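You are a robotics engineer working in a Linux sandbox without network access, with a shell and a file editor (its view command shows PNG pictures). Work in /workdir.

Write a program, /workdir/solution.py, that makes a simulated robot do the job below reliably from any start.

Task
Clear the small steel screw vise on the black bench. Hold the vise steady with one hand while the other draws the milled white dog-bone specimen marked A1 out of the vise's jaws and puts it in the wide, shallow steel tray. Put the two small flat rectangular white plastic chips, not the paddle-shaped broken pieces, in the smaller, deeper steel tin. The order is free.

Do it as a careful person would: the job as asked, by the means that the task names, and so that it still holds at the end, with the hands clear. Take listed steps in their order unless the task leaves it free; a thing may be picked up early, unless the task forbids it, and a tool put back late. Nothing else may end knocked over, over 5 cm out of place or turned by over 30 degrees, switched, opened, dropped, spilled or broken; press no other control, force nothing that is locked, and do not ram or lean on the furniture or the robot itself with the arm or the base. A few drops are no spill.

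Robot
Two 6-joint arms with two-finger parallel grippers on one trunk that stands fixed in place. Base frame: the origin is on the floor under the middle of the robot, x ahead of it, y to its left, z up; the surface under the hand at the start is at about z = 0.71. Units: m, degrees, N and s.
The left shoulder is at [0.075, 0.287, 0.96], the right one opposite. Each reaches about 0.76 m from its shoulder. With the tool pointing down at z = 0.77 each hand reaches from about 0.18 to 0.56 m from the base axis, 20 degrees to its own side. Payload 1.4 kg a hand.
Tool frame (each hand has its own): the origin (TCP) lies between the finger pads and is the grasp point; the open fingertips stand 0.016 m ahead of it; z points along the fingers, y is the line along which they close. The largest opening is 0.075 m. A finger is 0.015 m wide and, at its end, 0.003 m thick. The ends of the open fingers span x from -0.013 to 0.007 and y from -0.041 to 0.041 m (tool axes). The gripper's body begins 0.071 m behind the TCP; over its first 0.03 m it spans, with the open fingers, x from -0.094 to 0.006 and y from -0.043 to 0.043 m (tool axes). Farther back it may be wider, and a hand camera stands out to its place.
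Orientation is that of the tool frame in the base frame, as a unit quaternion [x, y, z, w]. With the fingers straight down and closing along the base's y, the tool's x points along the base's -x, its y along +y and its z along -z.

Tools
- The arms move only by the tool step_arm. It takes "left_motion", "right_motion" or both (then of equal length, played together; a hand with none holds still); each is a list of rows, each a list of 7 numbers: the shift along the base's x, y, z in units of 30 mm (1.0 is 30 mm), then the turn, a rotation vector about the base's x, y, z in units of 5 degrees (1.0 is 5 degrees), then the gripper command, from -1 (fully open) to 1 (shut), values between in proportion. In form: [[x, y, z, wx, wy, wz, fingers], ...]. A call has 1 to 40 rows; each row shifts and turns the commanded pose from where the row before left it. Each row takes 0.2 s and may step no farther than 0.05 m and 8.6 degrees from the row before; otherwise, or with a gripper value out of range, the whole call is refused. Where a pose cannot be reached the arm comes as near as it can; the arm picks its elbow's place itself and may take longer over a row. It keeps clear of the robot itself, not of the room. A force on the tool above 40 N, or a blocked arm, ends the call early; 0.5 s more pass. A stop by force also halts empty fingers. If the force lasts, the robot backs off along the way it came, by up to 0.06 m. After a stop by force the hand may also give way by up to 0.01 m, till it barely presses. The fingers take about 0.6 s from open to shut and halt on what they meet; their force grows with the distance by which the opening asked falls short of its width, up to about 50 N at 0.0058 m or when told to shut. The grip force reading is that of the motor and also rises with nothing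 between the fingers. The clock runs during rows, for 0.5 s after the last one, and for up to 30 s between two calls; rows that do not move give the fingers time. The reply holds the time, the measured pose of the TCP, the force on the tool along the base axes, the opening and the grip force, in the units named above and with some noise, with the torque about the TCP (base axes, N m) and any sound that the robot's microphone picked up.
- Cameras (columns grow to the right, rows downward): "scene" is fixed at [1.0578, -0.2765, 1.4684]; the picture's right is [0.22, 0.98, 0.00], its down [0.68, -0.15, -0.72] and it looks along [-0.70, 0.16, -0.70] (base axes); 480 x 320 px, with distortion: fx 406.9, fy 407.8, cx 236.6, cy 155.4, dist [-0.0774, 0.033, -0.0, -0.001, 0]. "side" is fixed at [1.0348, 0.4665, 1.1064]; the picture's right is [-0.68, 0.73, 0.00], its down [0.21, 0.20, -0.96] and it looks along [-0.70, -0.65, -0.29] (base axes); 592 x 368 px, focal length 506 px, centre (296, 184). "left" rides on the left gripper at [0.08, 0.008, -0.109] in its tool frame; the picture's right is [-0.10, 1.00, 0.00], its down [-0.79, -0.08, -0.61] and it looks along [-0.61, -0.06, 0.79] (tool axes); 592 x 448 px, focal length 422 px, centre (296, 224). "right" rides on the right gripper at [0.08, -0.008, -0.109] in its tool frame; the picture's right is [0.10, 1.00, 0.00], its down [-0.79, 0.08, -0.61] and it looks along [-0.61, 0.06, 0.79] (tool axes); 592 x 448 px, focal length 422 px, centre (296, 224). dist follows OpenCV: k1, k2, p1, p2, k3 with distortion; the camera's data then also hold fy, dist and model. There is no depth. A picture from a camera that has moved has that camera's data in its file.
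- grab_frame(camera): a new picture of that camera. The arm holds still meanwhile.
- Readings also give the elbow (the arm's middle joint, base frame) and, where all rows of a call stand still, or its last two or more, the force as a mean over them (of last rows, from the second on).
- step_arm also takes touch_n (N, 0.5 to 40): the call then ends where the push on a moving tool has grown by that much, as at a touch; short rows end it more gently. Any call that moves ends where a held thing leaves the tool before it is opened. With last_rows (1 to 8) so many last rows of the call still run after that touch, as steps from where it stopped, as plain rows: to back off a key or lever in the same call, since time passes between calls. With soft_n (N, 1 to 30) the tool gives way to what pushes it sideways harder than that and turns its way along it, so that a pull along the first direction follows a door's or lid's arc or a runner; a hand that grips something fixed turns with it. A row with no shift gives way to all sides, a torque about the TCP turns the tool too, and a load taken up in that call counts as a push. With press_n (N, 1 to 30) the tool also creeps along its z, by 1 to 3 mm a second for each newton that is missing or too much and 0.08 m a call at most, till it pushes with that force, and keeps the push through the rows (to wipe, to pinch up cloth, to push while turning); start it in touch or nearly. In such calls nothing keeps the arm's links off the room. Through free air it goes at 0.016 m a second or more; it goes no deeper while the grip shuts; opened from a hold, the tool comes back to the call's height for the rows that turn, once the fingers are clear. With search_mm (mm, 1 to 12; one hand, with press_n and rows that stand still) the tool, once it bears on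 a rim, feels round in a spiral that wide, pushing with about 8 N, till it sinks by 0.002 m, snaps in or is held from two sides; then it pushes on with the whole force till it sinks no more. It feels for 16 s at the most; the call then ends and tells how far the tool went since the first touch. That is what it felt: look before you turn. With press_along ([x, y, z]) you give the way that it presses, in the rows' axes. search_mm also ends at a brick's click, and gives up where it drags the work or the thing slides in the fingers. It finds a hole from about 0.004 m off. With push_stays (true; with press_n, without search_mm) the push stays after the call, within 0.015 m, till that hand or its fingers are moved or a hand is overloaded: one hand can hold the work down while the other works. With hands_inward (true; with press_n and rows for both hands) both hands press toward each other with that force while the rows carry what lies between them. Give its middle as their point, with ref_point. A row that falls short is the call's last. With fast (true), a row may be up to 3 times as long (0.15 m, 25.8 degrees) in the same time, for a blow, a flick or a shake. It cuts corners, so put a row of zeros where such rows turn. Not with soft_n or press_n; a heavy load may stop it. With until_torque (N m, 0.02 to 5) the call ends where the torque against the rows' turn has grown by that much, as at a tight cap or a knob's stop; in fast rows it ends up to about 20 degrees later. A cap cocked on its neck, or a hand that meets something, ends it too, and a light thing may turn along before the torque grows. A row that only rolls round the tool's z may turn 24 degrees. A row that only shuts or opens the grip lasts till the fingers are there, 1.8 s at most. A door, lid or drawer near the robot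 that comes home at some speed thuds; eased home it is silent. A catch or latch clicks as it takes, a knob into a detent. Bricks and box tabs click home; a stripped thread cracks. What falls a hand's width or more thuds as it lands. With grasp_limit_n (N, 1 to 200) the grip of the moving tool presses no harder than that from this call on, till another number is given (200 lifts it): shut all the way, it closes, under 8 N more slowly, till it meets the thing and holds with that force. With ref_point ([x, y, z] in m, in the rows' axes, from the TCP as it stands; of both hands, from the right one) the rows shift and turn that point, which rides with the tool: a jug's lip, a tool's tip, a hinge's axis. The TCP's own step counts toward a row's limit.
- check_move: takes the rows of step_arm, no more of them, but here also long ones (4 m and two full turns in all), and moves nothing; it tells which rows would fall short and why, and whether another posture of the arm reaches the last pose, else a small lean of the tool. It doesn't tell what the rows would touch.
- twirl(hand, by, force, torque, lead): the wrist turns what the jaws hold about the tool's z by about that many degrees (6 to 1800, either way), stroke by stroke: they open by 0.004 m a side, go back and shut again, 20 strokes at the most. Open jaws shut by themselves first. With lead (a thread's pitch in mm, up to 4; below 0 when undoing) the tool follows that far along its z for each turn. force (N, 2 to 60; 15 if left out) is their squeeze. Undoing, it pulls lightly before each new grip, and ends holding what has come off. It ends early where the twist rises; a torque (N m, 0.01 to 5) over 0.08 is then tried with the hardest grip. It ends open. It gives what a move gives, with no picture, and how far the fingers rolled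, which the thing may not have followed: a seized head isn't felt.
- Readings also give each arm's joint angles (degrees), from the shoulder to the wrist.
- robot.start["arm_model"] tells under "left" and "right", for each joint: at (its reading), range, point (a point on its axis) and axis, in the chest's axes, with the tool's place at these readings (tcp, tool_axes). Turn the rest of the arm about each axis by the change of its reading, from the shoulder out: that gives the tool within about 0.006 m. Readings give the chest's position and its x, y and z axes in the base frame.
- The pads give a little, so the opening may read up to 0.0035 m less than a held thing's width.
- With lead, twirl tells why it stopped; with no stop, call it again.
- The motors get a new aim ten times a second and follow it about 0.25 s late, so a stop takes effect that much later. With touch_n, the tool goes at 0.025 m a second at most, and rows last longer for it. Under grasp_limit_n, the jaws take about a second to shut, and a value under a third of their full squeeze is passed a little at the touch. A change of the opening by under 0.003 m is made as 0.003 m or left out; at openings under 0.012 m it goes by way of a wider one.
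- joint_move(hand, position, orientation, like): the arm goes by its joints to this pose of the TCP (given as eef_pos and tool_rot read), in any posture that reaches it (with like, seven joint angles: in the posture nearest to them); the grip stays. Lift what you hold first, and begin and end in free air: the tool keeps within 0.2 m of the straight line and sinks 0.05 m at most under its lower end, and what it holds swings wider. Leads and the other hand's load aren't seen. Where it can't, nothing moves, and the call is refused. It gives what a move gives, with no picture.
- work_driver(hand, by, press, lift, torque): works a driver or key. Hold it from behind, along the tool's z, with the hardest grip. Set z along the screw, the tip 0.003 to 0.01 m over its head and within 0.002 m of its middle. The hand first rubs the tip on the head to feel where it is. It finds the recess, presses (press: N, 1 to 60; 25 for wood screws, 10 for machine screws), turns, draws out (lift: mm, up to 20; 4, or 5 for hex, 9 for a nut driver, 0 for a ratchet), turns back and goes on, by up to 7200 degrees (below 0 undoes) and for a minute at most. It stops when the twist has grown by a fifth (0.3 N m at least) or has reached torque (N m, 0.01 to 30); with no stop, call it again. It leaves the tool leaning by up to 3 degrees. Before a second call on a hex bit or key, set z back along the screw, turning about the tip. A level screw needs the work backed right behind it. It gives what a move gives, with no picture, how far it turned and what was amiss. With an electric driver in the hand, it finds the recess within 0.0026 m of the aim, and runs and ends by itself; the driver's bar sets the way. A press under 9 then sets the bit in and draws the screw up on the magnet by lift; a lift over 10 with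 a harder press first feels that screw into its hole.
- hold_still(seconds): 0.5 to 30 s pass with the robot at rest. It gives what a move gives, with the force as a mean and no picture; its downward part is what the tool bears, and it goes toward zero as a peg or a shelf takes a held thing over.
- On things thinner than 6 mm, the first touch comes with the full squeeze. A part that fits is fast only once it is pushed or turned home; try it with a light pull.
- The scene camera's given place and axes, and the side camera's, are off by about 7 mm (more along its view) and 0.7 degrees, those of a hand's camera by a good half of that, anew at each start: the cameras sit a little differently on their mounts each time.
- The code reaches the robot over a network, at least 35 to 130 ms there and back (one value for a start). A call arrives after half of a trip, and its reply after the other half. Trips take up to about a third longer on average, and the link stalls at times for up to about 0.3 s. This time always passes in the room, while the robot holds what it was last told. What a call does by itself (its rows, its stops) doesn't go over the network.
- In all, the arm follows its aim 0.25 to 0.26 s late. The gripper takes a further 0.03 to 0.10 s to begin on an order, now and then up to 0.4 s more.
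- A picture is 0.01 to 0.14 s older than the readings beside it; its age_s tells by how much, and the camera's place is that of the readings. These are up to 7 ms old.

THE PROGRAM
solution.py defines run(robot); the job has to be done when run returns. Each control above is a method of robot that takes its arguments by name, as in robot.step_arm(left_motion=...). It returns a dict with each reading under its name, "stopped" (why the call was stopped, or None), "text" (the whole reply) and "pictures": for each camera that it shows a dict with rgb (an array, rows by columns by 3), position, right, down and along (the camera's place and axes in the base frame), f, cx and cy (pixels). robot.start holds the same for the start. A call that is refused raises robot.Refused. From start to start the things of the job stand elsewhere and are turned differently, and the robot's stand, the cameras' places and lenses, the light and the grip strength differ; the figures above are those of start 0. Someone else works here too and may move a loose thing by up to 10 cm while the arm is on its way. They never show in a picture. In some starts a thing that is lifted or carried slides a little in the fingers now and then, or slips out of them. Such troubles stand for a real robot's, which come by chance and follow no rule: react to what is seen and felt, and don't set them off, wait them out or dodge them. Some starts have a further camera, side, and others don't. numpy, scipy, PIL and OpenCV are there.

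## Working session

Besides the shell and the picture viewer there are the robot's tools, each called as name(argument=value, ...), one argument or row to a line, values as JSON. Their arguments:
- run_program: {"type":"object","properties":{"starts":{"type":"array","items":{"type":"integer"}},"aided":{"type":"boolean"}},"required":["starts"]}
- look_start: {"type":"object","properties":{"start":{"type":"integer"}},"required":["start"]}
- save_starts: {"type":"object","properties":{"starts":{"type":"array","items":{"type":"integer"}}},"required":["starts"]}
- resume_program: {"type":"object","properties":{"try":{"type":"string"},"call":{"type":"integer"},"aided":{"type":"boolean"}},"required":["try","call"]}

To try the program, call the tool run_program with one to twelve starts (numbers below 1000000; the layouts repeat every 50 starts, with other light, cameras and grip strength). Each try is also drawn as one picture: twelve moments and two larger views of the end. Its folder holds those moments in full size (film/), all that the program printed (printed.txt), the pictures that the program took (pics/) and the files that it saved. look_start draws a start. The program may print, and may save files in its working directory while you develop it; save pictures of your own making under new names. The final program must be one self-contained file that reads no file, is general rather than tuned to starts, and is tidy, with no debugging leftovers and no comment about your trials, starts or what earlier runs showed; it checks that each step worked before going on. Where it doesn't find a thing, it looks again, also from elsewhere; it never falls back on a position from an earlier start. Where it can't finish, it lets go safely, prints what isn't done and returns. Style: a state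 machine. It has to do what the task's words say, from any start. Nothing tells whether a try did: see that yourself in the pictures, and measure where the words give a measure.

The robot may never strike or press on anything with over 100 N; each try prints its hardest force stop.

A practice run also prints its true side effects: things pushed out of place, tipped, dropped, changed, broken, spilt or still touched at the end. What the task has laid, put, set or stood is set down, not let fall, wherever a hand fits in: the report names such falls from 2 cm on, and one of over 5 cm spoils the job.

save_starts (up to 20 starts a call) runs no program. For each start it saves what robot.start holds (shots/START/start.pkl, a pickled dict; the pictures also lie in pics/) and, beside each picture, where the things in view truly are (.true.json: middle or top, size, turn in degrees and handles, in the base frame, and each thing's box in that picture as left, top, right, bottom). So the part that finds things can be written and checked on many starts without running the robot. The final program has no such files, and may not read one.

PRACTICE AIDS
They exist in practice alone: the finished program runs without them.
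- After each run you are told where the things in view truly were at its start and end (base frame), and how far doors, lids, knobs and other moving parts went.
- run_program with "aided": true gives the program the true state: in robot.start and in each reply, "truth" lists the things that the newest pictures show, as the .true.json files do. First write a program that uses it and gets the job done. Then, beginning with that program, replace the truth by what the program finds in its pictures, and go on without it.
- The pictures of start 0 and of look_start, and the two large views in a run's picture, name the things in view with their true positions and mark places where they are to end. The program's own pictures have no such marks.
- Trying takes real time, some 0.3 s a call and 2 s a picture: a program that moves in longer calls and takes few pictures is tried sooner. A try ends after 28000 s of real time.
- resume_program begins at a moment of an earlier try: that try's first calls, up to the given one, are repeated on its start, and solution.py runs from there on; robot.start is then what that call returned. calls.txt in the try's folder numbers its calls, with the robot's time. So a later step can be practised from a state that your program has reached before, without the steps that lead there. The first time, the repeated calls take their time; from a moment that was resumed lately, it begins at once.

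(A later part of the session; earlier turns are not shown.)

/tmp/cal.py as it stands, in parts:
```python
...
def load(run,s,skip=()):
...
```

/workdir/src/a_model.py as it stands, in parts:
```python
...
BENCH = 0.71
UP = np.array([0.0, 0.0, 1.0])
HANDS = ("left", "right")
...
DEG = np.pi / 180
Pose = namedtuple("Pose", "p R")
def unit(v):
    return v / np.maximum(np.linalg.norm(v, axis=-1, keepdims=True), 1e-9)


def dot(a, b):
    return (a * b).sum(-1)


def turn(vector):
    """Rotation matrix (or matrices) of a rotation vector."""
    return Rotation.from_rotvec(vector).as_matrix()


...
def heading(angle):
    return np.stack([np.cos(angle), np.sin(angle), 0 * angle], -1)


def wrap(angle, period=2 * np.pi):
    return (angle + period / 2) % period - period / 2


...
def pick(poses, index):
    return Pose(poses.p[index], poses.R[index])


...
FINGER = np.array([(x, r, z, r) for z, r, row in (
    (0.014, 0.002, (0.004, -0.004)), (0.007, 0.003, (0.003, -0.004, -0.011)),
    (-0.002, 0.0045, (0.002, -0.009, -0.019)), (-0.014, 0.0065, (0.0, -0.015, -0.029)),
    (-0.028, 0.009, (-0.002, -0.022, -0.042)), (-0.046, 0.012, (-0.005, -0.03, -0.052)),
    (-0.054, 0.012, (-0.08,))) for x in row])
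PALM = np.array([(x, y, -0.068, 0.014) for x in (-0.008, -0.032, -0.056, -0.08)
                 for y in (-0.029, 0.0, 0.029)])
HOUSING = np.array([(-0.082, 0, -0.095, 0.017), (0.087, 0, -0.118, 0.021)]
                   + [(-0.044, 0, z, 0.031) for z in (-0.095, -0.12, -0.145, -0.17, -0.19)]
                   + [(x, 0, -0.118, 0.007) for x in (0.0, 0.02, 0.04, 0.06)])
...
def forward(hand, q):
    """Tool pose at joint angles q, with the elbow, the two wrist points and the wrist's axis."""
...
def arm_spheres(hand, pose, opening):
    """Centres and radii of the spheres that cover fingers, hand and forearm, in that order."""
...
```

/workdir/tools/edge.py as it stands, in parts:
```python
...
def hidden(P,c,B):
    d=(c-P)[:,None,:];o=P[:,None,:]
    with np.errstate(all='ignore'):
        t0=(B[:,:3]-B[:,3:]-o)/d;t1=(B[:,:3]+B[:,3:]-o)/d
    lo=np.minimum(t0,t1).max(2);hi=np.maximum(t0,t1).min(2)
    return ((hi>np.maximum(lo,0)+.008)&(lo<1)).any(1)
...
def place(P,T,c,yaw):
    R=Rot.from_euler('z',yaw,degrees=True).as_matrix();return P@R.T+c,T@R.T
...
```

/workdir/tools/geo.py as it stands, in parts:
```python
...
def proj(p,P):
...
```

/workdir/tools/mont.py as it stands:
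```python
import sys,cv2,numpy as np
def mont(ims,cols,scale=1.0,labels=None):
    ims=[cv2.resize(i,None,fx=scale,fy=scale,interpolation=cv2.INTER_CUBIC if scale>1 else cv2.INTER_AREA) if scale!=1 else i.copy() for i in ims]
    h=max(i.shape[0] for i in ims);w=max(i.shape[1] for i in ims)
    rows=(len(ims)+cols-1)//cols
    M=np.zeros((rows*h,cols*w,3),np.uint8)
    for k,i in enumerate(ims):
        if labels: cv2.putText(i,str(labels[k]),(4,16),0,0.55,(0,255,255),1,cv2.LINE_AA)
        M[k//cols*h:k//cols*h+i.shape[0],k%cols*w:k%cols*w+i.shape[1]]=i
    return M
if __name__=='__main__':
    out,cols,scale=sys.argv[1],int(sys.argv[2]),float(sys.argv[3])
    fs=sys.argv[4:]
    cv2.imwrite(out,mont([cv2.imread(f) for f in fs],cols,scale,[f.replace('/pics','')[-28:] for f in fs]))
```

View /workdir/v/a.png

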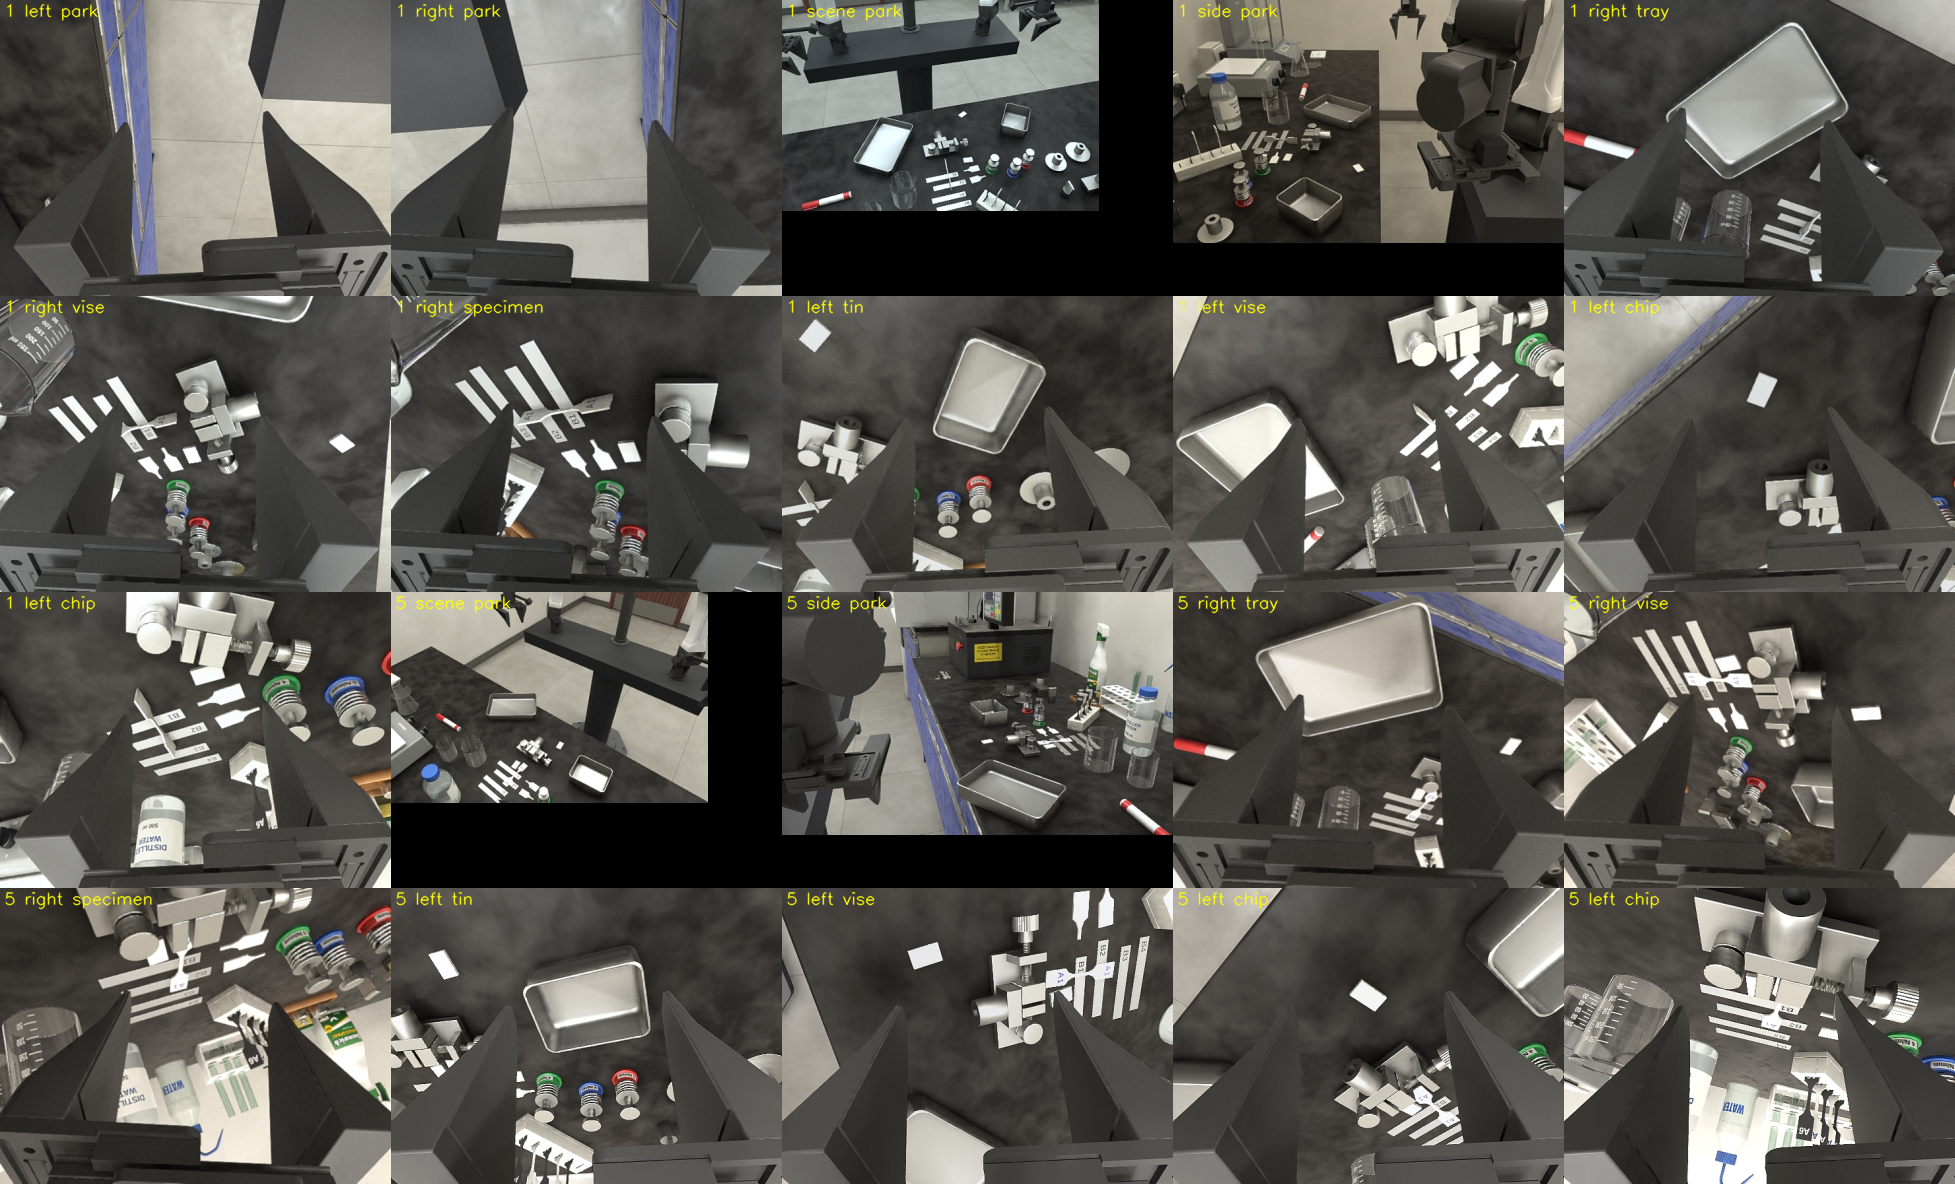

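```bash
cd /workdir && python3 - <<'EOF'
import sys,pickle;sys.path.insert(0,'tools')
from mont import *;from geo import proj
from scipy.spatial.transform import Rotation as Rot
ims=[]
for s in(5,24):
    for L in pickle.load(open(f'runs/007_start{s}/log.pkl','rb'))[:2]:
        r,h,p=L[:3];im=p['rgb'][...,::-1].copy();im=(255*(im/255.)**.7).astype(np.uint8)
        k=2;im=cv2.resize(im,None,fx=k,fy=k,interpolation=cv2.INTER_CUBIC)
        R=Rot.from_quat(r[h+'_tool_rot']).as_matrix();w=r[h+'_grip_width']
        print({a:b for a,b in p.items() if a not in('rgb','position','right','down','along')},(p['position']-r[h+'_eef_pos'])@R,w)
        for sg in(1,-1):
            for P in[(.006,0,.016),(-.0055,0,.016),(.006,.002,.016),(-.057,0,-.032),(.006,.0235,-.046)]:
                u=proj(p,r[h+'_eef_pos']+R@[P[0],sg*(P[1]+w/2),P[2]])[0];cv2.circle(im,(int(u[0]*k+.5),int(u[1]*k+.5)),3,(0,0,255),-1)
        ims.append(im[260:760,100:1100])
cv2.imwrite('v/a.png',mont(ims,2,.9))
EOF
```

```text
{'f': 421.8, 'cx': 296.0, 'cy': 224.0, 'age_s': 0.033} [ 0.07966789  0.00757625 -0.10915736] 0.0751
{'f': 421.8, 'cx': 296.0, 'cy': 224.0, 'age_s': 0.045} [ 0.08051762 -0.00868778 -0.10882488] 0.0751
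{'f': 421.8, 'cx': 296.0, 'cy': 224.0, 'age_s': 0.031} [ 0.07970935  0.00698691 -0.10872761] 0.0749
{'f': 421.8, 'cx': 296.0, 'cy': 224.0, 'age_s': 0.029} [ 0.08087864 -0.00836577 -0.10839243] 0.0749
```

View /workdir/v/a.png

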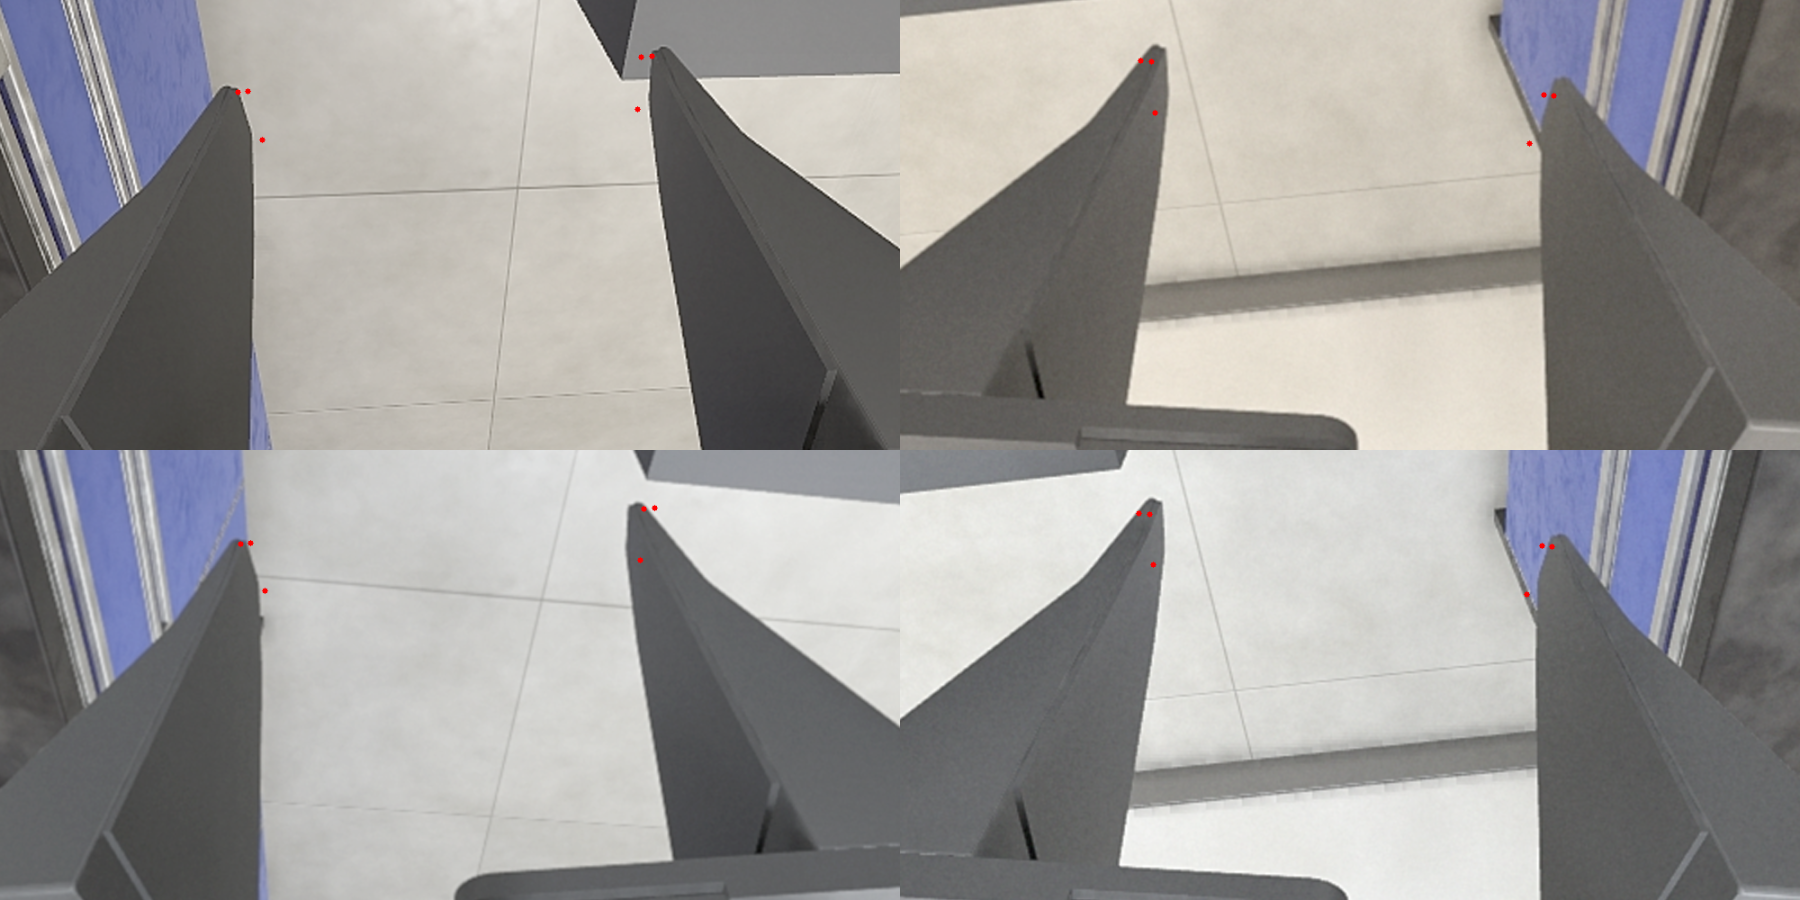

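```bash
cd /workdir && python3 - <<'EOF'
import sys,pickle;sys.path.insert(0,'tools')
from mont import *
ims=[]
for s,k,b in[(5,5,(230,80,380,230)),(5,8,(350,80,480,210)),(1,6,(150,110,340,240)),(8,5,(150,90,340,240)),(20,6,(180,60,400,230)),(25,6,(180,60,400,230))]:
    L=pickle.load(open(f'runs/007_start{s}/log.pkl','rb'))[k]
    im=L[2]['rgb'][b[1]:b[3],b[0]:b[2],::-1];f=min(560/im.shape[1],440/im.shape[0]);ims.append(cv2.resize(im,None,fx=f,fy=f,interpolation=cv2.INTER_CUBIC))
cv2.imwrite('v/a.png',mont(ims,3,1))
EOF
```

```text
(no output)
```

View /workdir/v/a.png

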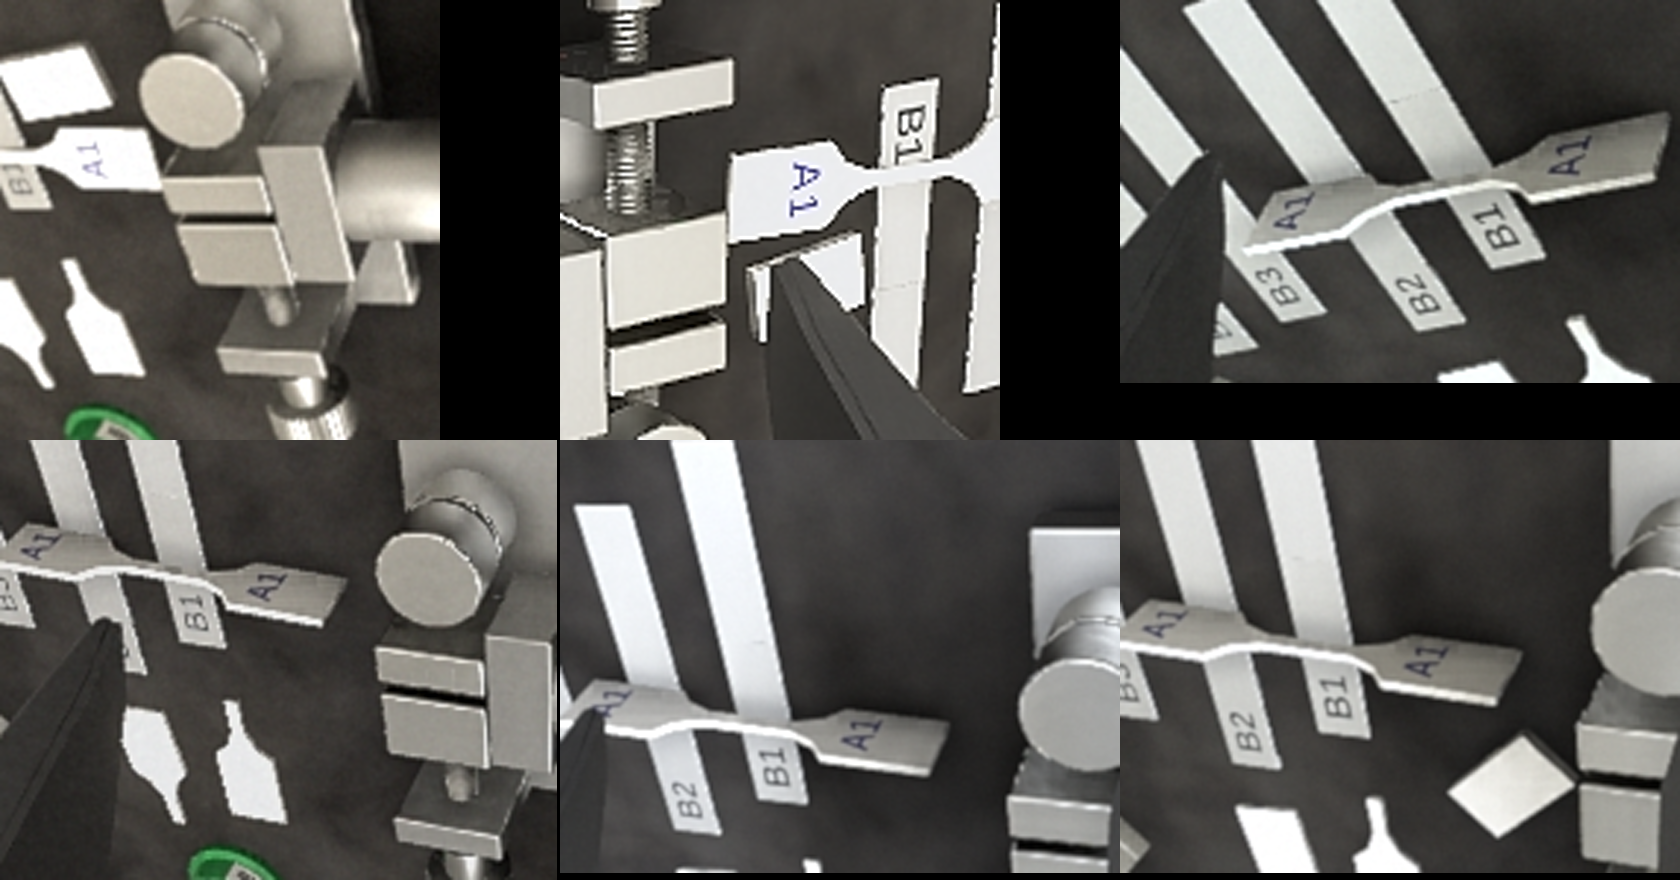

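```bash
cd /workdir && cat > src/b_shapes.py <<'EOF'
# --------------------------------------------------------------------------------- the things
# Shapes are written in millimetres, in the thing's own frame, with the origin on the bench.

def rectangle(x0, x1, y0, y1, z):
    return np.array([(x0, y0, z), (x1, y0, z), (x1, y1, z), (x0, y1, z)], float)


def rounded(length, width, radius, z, middle=(0, 0)):
    corners = []
    for quarter, (sx, sy) in enumerate([(1, 1), (-1, 1), (-1, -1), (1, -1)]):
        centre = [middle[0] + sx * (length / 2 - radius), middle[1] + sy * (width / 2 - radius), z]
        corners += list(centre + radius * heading(np.pi / 2 * (quarter + np.linspace(0, 1, 5))))
    return np.array(corners)


def sides(corners, leave_out=()):
    """The sides of a level, anticlockwise outline as (start, end, outward)."""
    return [(a, b, unit(np.cross(b - a, UP)))
            for i, (a, b) in enumerate(zip(corners, np.roll(corners, -1, 0)))
            if i not in leave_out and np.linalg.norm(b - a) > 1]


class Shape:
    """Samples along the outline of a thing's bright faces, and boxes that cover its body."""

    def __init__(self, outline, boxes, spacing, period=np.pi, upright=False):
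        samples = []
        for number, (start, end, outward) in enumerate(outline):
            count = max(1, round(np.linalg.norm(end - start) / spacing))
            for share in 0.5 + 0.9 * ((np.arange(count) + 0.5) / count - 0.5):
                samples.append([*(start + share * (end - start)) / 1000, *unit(end - start),
                                *outward, number])
        self.points, self.along, self.outward, side = np.split(np.array(samples), [3, 6, 9], 1)
        self.side = side[:, 0].astype(int)
        bounds = np.array(boxes, float).reshape(-1, 3, 2) / 1000
        self.box_middle, self.box_half = bounds.mean(2), np.diff(bounds)[..., 0] / 2
        self.radius = np.linalg.norm(self.points[:, :2], axis=1).max()
        self.period, self.upright = period, upright


def container(length, width, radius, height, spacing):
    x, y = length / 2, width / 2
    walls = [(-x, x, y - 7, y), (-x, x, -y, 7 - y), (x - 7, x, -y, y), (-x, 7 - x, -y, y)]
    return Shape(sides(rounded(length, width, radius, height)),
                 [(*wall, 0, height) for wall in walls], spacing)


def dog_bone(middle_height=None):
    """The specimen lying flat or, with the height of its middle given, standing on edge."""
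    half = [(-50, 10), (-25, 10), (-21, 5), (-15, 2.4), (15, 2.4), (21, 5), (25, 10), (50, 10)]
    corners = np.array([(x, -y, 0) for x, y in half] + [(-x, y, 0) for x, y in half], float)
    if middle_height is None:
        return Shape(sides(corners + 3 * UP), [(-50, 50, -10, 10, 0, 3)], 3.5)
    outline = []
    for start, end, (x, y, _) in sides(corners):
        # Seen from +y, the upper outline is that of the far face and the lower that of the near.
        ends = [np.array([a, -np.sign(y), middle_height + b]) for a, b, _ in (start, end)]
        outline.append((*ends, np.array([x, -y, y])))
    return Shape(outline, [(-50, 50, -1, 1, middle_height - 10, middle_height + 10)], 3.5,
                 upright=True)


VISE = Shape(
    sides(rectangle(-8.8, 37, -53.8, 54.7, 14.7))                    # base plate
    + sides(rectangle(-6.7, 8.6, -16.8, 22.7, 42.7), [1])            # block
    + sides(rectangle(9, 36.9, -8.6, 1.5, 42.7), [3])                # fixed jaw
    + sides(rectangle(9, 36.9, 5.6, 24.7, 42.7), [3])                # moving jaw
    + sides(rectangle(7.2, 36.9, 46.2, 54.8, 44.7))                  # screw bracket
    + sides(rounded(24.8, 24.8, 12.4, 43.6, (21.2, -30))),           # post
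    [(-8.8, 37, -54, 54.7, 0, 14.7), (-6.7, 9, -17, 23, 14, 42.7), (9, 37, -9, 24.7, 14, 42.7),
     (7.2, 37, 46.2, 54.8, 14, 44.7), (-37, -7, -10.5, 15.5, 17, 43), (10, 32.5, -41, -19, 14, 43.6),
     (18, 26, 24, 64, 26, 34), (16, 28, 64, 72, 24, 36), (11, 33, 72, 88, 19, 41)],
    4, period=2 * np.pi)
TRAY = container(200, 129, 12.7, 35, 6)
TIN = container(119.5, 89.5, 10.7, 50, 4.5)
CHIP = Shape(sides(rectangle(-15, 15, -9, 9, 4)), [(-15, 15, -9, 9, 0, 4)], 3)
STANDING, CLAMPED, LYING = dog_bone(10.7), dog_bone(30), dog_bone()
SHAPES = {"tin": [TIN], "tray": [TRAY], "vise": [VISE], "specimen": [STANDING, LYING, CLAMPED],
          "chip": [CHIP]}


def on_bench(place):
    """The pose of a thing whose place is (x, y, yaw)."""
    return Pose(place[..., :3] * [1, 1, 0] + BENCH * UP, turn(place[..., 2:3] * UP))


class Thing(namedtuple("Thing", "shape pose")):
    def local(self, points):
        return (points - self.pose.p) @ self.pose.R

    def distance(self, points):
        """Signed distance of points from the thing's body."""
        gap = np.abs(self.local(points)[..., None, :] - self.shape.box_middle) - self.shape.box_half
        return (np.linalg.norm(np.maximum(gap, 0), axis=-1) + np.minimum(gap.max(-1), 0)).min(-1)

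    def hides(self, points, eye):
        """Which points the thing hides from an eye."""
        start = self.local(points)[:, None] - self.shape.box_middle
        way = unit(self.local(eye) - self.local(points))[:, None] + 1e-9
        a, b = (self.shape.box_half - start) / way, (-self.shape.box_half - start) / way
        enter, leave = np.minimum(a, b).max(2), np.maximum(a, b).min(2)
        return (leave > np.maximum(enter + 0.001, 0.006)).any(1)


EOF
cat > src/c_see.py <<'EOF'
# ------------------------------------------------------------------------------------- seeing

WORK_AREA = np.array([[0.26, -0.60], [0.88, 0.56]])
CELL = 0.0015
DIRECTIONS = 24


class View:
    """One picture, with the camera's given pose and the arms' readings at the time."""

    def __init__(self, name, picture, joints, openings):
        self.name, self.joints, self.openings = name, joints, openings
        self.given = Pose(np.array(picture["position"], float), np.array(
            [picture["right"], picture["down"], picture["along"]], float).T)
        self.f = picture["f"]
        self.K = np.array([[self.f, 0, picture["cx"]],
                           [0, picture.get("fy") or self.f, picture["cy"]], [0, 0, 1.0]])
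        gray = np.asarray(picture["rgb"], np.float32).mean(2)
        self.gray = cv2.GaussianBlur(gray, (0, 0), 0.6)
        if picture.get("dist") is not None:
            lens = cv2.initUndistortRectifyMap(self.K, np.array(picture["dist"], float), None,
                                               self.K, gray.shape[::-1], cv2.CV_32FC1)
            self.gray = cv2.remap(self.gray, *lens, cv2.INTER_LINEAR, borderMode=cv2.BORDER_REPLICATE)
        self.free = np.zeros(gray.shape, np.uint8)
        self.free[2:-2, 2:-2] = 1

    def project(self, camera, points):
        rays = (points - camera.p[..., None, :]) @ camera.R @ self.K.T
        return rays[..., :2] / np.maximum(rays[..., 2:], 1e-3)

    def cover(self, camera, centres, radii):
        """Marks what lies behind a convex cluster of spheres as hidden."""
        depth = (centres - camera.p) @ camera.R[:, 2]
        ahead = depth > radii + 0.01
        if ahead.any():
            ring = heading(np.arange(10) * np.pi / 5) @ camera.R.T
            rim = centres[ahead, None] + (radii[ahead, None, None] + 0.0015) * ring
            pixels = np.clip(self.project(camera, rim.reshape(-1, 3)), -5000, 5000)
            cv2.fillConvexPoly(self.free, cv2.convexHull(pixels.astype(np.int32)), 0)

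    def shows(self, pixels):
        limit = np.array(self.free.shape[::-1]) - 1
        column, row = np.clip(np.round(pixels), 0, limit).astype(int).T
        return self.free[row, column] > 0

    def outline(self, camera, points, along, outward):
        """Pixels of outline samples, and the outline's outward normals in the picture."""
        pixels = self.project(camera, points)
        normals = unit(self.project(camera, points + 1e-3 * along) - pixels)[:, ::-1] * [1, -1]
        away = dot(self.project(camera, points + 1e-3 * outward) - pixels, normals)
        return pixels, normals * np.where(away < 0, -1, 1)[:, None]

    def edges(self, pixels, normals, reach):
        """Offset (px) of the nearest clear fall in brightness along each normal, and if there is one."""
        steps = np.arange(-reach - 1, reach + 1.01, 0.5)
        profile = 0
        for aside in (-1, 0, 1):
            at = (pixels + aside * normals[:, ::-1] * [1, -1])[:, None] + steps[:, None] * normals[:, None]
            profile = profile + cv2.remap(self.gray, at.astype(np.float32), None, cv2.INTER_LINEAR,
                                          borderMode=cv2.BORDER_REPLICATE) / 3
        fall = profile[:, :-2] - profile[:, 2:]
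        before, here, after = fall[:, :-2], fall[:, 1:-1], fall[:, 2:]
        contrast = here / (profile[:, 2:-2] + 60) * (here >= before) * (here >= after)
        steps = steps[2:-2]
        best = (np.minimum(contrast, 0.15) * np.exp(-0.7 * (steps / reach) ** 2)).argmax(1)
        a, b, c, strength = (v[np.arange(len(best)), best] for v in (before, here, after, contrast))
        fine = np.clip(0.5 * (a - c) / np.minimum(a - 2 * b + c, -1e-3), -0.5, 0.5)
        return steps[best] + 0.5 * fine, strength > 0.04

    def edge_maps(self, camera, height, corner, size, slack):
        """For each direction, how strongly brightness falls that way on a level plane, cell by cell."""
        to_picture = self.K @ camera.R.T @ np.c_[[CELL, 0, 0], [0, CELL, 0],
                                                 np.r_[corner, BENCH + height] - camera.p]
        flags = cv2.INTER_LINEAR | cv2.WARP_INVERSE_MAP
        plane = cv2.warpPerspective(self.gray, to_picture, size, flags=flags)
        free = cv2.warpPerspective(cv2.erode(self.free, np.ones((5, 5))), to_picture, size, flags=flags)
        coarse = max(1.0, 1.2 * (camera.p[2] - BENCH) / self.f / CELL)
        gx, gy = (cv2.Sobel(plane, cv2.CV_32F, *order) / -8 for order in ((1, 0), (0, 1)))
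        fall = np.hypot(gx, gy) + 1e-3
        weight = np.clip(coarse * fall / (plane + 60) / 0.08 - 0.25, 0, 1) * free
        gx, gy = gx / fall, gy / fall
        spread = np.ones((2 * slack + 1,) * 2, np.uint8)
        return [cv2.dilate((np.clip(8 * (gx * x + gy * y) - 6.9, 0, 1) * weight * 100).astype(np.uint8), spread)
                for x, y, _ in heading(np.arange(DIRECTIONS) * 2 * np.pi / DIRECTIONS).tolist()]

    def search(self, camera, shape, count):
        """The places (x, y, yaw) where the picture is most like a shape's level edges."""
        rows, columns = np.nonzero(self.free[::16, ::16])
        rays = np.c_[16 * columns, 16 * rows, np.ones(len(rows))] @ np.linalg.inv(self.K).T @ camera.R.T
        rays = rays[unit(rays)[:, 2] < -0.25]
        ground = (camera.p + rays * (BENCH - camera.p[2]) / rays[:, 2:])[:, :2]
        low = np.maximum(ground.min(0, initial=9), WORK_AREA[0])
        nx, ny = ((np.minimum(ground.max(0, initial=-9), WORK_AREA[1]) - low) / CELL).astype(int)
        if min(nx, ny) < 10:
            return []
        level = np.flatnonzero(np.abs(shape.along[:, 2]) < 0.1)
        level = level[::len(level) // 70 + 1]
        points = shape.points[level]
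        facing = np.arctan2(shape.outward[level, 1], shape.outward[level, 0])
        pad, slack = int(shape.radius / CELL) + 2, 1 if shape.radius < 0.06 else 2
        heights = np.round(points[:, 2] / 0.005).astype(int)
        maps = {h: self.edge_maps(camera, points[heights == h, 2].mean(), low - pad * CELL,
                                  (int(nx + 2 * pad), int(ny + 2 * pad)), slack) for h in set(heights)}
        period = 2 * np.pi if shape.upright else shape.period
        step = min(2.5 * slack * CELL / shape.radius, 10 * DEG)
        best, best_yaw = np.zeros((ny, nx), np.uint16), np.zeros((ny, nx))
        for yaw in np.linspace(0, period, round(period / step), endpoint=False):
            cells = np.round(points @ turn(yaw * UP).T / CELL).astype(int) + pad
            ways = np.round((facing + yaw) * DIRECTIONS / 2 / np.pi).astype(int) % DIRECTIONS
            total = np.zeros((ny, nx), np.uint16)
            for (i, j, _), h, way in zip(cells, heights, ways):
                total += maps[h][way][j:j + ny, i:i + nx]
            best_yaw[total > best] = yaw
            np.maximum(best, total, out=best)
        score = cv2.GaussianBlur(best.astype(np.float32), (0, 0), 0.7) / 100 / len(level)
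        places = []
        while len(places) < count and score.max() > 0.25:
            j, i = np.unravel_index(score.argmax(), score.shape)
            places.append(np.r_[low + CELL * np.array([i, j]), best_yaw[j, i]])
            cv2.circle(score, (int(i), int(j)), 6, 0, -1)
        return places


class Filter:
    """A Gaussian estimate over named groups of unknowns."""

    def __init__(self):
        self.names, self.mean, self.cov = np.zeros(0, object), np.zeros(0), np.zeros((0, 0))

    def index(self, *names):
        return np.concatenate([np.flatnonzero(self.names == name) for name in names])

    def __getitem__(self, name):
        return self.mean[self.index(name)]

    def drop(self, name):
        keep = self.names != name
        self.names, self.mean, self.cov = self.names[keep], self.mean[keep], self.cov[np.ix_(keep, keep)]

    def reset(self, name, sigma, mean=0.0):
        self.drop(name)
        self.names = np.r_[self.names, np.array([name] * len(sigma), object)]
        self.mean = np.r_[self.mean, mean + np.zeros(len(sigma))]
        self.cov = np.pad(self.cov, (0, len(sigma)))
        self.loosen(name, sigma)

    def loosen(self, name, sigma):
        i = self.index(name)
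        self.cov[i, i] += np.square(sigma)

    def accept(self, index, mean, cov):
        """Takes over a new estimate of some unknowns; the others follow by their correlation."""
        old = self.cov[np.ix_(index, index)]
        gain = np.linalg.solve(old, self.cov[index]).T
        self.mean = self.mean + gain @ (mean - self.mean[index])
        self.cov = self.cov + gain @ (cov - old) @ gain.T

    def replace(self, name, by, period, noise):
        """Puts a new sighting in the place of the old one. Tells whether the two agreed."""
        old, new, agreed = self.index(name)[:3], self.index(by)[:3], False
        if len(old):
            H = np.eye(len(self.mean))[new] - np.eye(len(self.mean))[old]
            gap = H @ self.mean
            gap[2] = wrap(gap[2], period)
            spread = H @ self.cov @ H.T + np.diag(np.square(noise))
            agreed = gap @ np.linalg.solve(spread, gap) < 20
            if agreed:
                gain = np.linalg.solve(spread, H @ self.cov).T
                self.mean, self.cov = self.mean - gain @ gap, self.cov - gain @ spread @ gain.T
        self.drop(name)
        self.names[self.names == by] = name
        return agreed


EOF
cat > src/d_world.py <<'EOF'
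JOINT_SIGMA = np.array([1.5, 1.5, 1.5, 3.5, 3.5, 4.5]) * DEG
MOUNT_SIGMA = np.array([0.0027] * 3 + [0.3 * DEG] * 3)
STAND_SIGMA = np.array([0.006] * 3 + [0.55 * DEG] * 3)
WOBBLE_SIGMA = np.array([0.0015] * 3 + [0.3 * DEG] * 3)

Fit = namedtuple("Fit", "shape mean cov shown matched strain")


def nudged(pose, twist):
    """A pose shifted and turned along its own axes."""
    return Pose(pose.p + (pose.R @ twist[..., :3, None])[..., 0], pose.R @ turn(twist[..., 3:]))


class World:
    """What the pictures have told about the things, the cameras' mounts and the joints' errors."""

    def __init__(self, cameras):
        self.filter = Filter()
        self.shapes = {}
        self.chip_count = 0
        for name in cameras:
            self.filter.reset(name, MOUNT_SIGMA if name in HANDS else STAND_SIGMA)
        for hand in HANDS:
            self.filter.reset(hand + " joints", JOINT_SIGMA)

    def joint_error(self, hand):
        return self.filter[hand + " joints"]

    def thing(self, name):
        return Thing(self.shapes[name], on_bench(self.filter[name]))

    def things(self, *but):
        return [self.thing(name) for name in self.shapes if name not in but]

    def chips(self):
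        return [name for name, shape in self.shapes.items() if shape is CHIP]

    def forget(self, name):
        self.shapes.pop(name, None)
        self.filter.drop(name)

    def unknowns(self, view):
        """Where the filter keeps what a view's camera pose depends on."""
        more = ("wobble", view.name + " joints") if view.name in HANDS else ()
        return self.filter.index(view.name, *more)

    def camera(self, view, values=None):
        if values is None:
            values = self.filter.mean[self.unknowns(view)]
        pose = view.given
        if view.name in HANDS:
            joints = view.joints[view.name]
            read = forward(view.name, joints)[0]
            true = nudged(forward(view.name, joints + values[..., 12:18])[0], values[..., 6:12])
            pose = Pose(true.p + true.R @ ((pose.p - read.p) @ read.R), true.R @ read.R.T @ pose.R)
        return nudged(pose, values[..., :6])

    def begin(self, view):
        """Prepares for a new picture: fresh wobble, and the arms are masked out."""
        self.filter.reset("wobble", WOBBLE_SIGMA)
        if view.name in HANDS:
            self.filter.loosen(view.name + " joints", 0.05 * JOINT_SIGMA)
        camera = self.camera(view)
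        for hand in HANDS:
            pose = forward(hand, view.joints[hand] + self.joint_error(hand))[0]
            centres, radii = arm_spheres(hand, pose, view.openings[hand])
            ends = np.cumsum([len(FINGER), len(FINGER), len(PALM), len(HOUSING), 3])
            parts = np.split(np.arange(len(radii)), ends)
            for part in parts[:3] if hand == view.name else parts:
                view.cover(camera, centres[part], radii[part])

    def adjust(self, view, geometry, prior_mean, prior_cov, reaches):
        """Fits unknowns so that an outline falls on the picture's edges.

        geometry(values) gives the camera and the outline's points, tangents and outward
        directions; the last unknown is how far (px) the picture's edges bloom outward.
        """
        mean, cov, stiffness = prior_mean, prior_cov, np.linalg.inv(prior_cov)
        probes = np.vstack([np.zeros(len(mean)), 1e-5 * np.eye(len(mean))])
        for reach in reaches:
            camera, points, along, outward = geometry(mean + probes)
            pixels, normals = view.outline(pick(camera, 0), points[0], along, outward)
            offset, found = view.edges(pixels, normals, reach)
            J = dot(view.project(camera, points)[1:] - pixels, normals).T / 1e-5
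            J[:, -1] = 1
            change = np.zeros(len(mean))
            for scale in np.maximum(reach * np.array([0.7, 0.35, 0.25]), 0.5):
                weight = found / (1 + ((offset - J @ change) / scale) ** 2) ** 2
                weight = weight / scale ** 2 * min(1.0, 40 / len(offset))
                cov = np.linalg.inv(stiffness + J.T * weight @ J)
                change = cov @ (J.T @ (weight * offset - weight * mean[-1]) + stiffness @ (prior_mean - mean))
            mean = mean + change
        return mean, cov
EOF
echo
```

```text
(no output)
```

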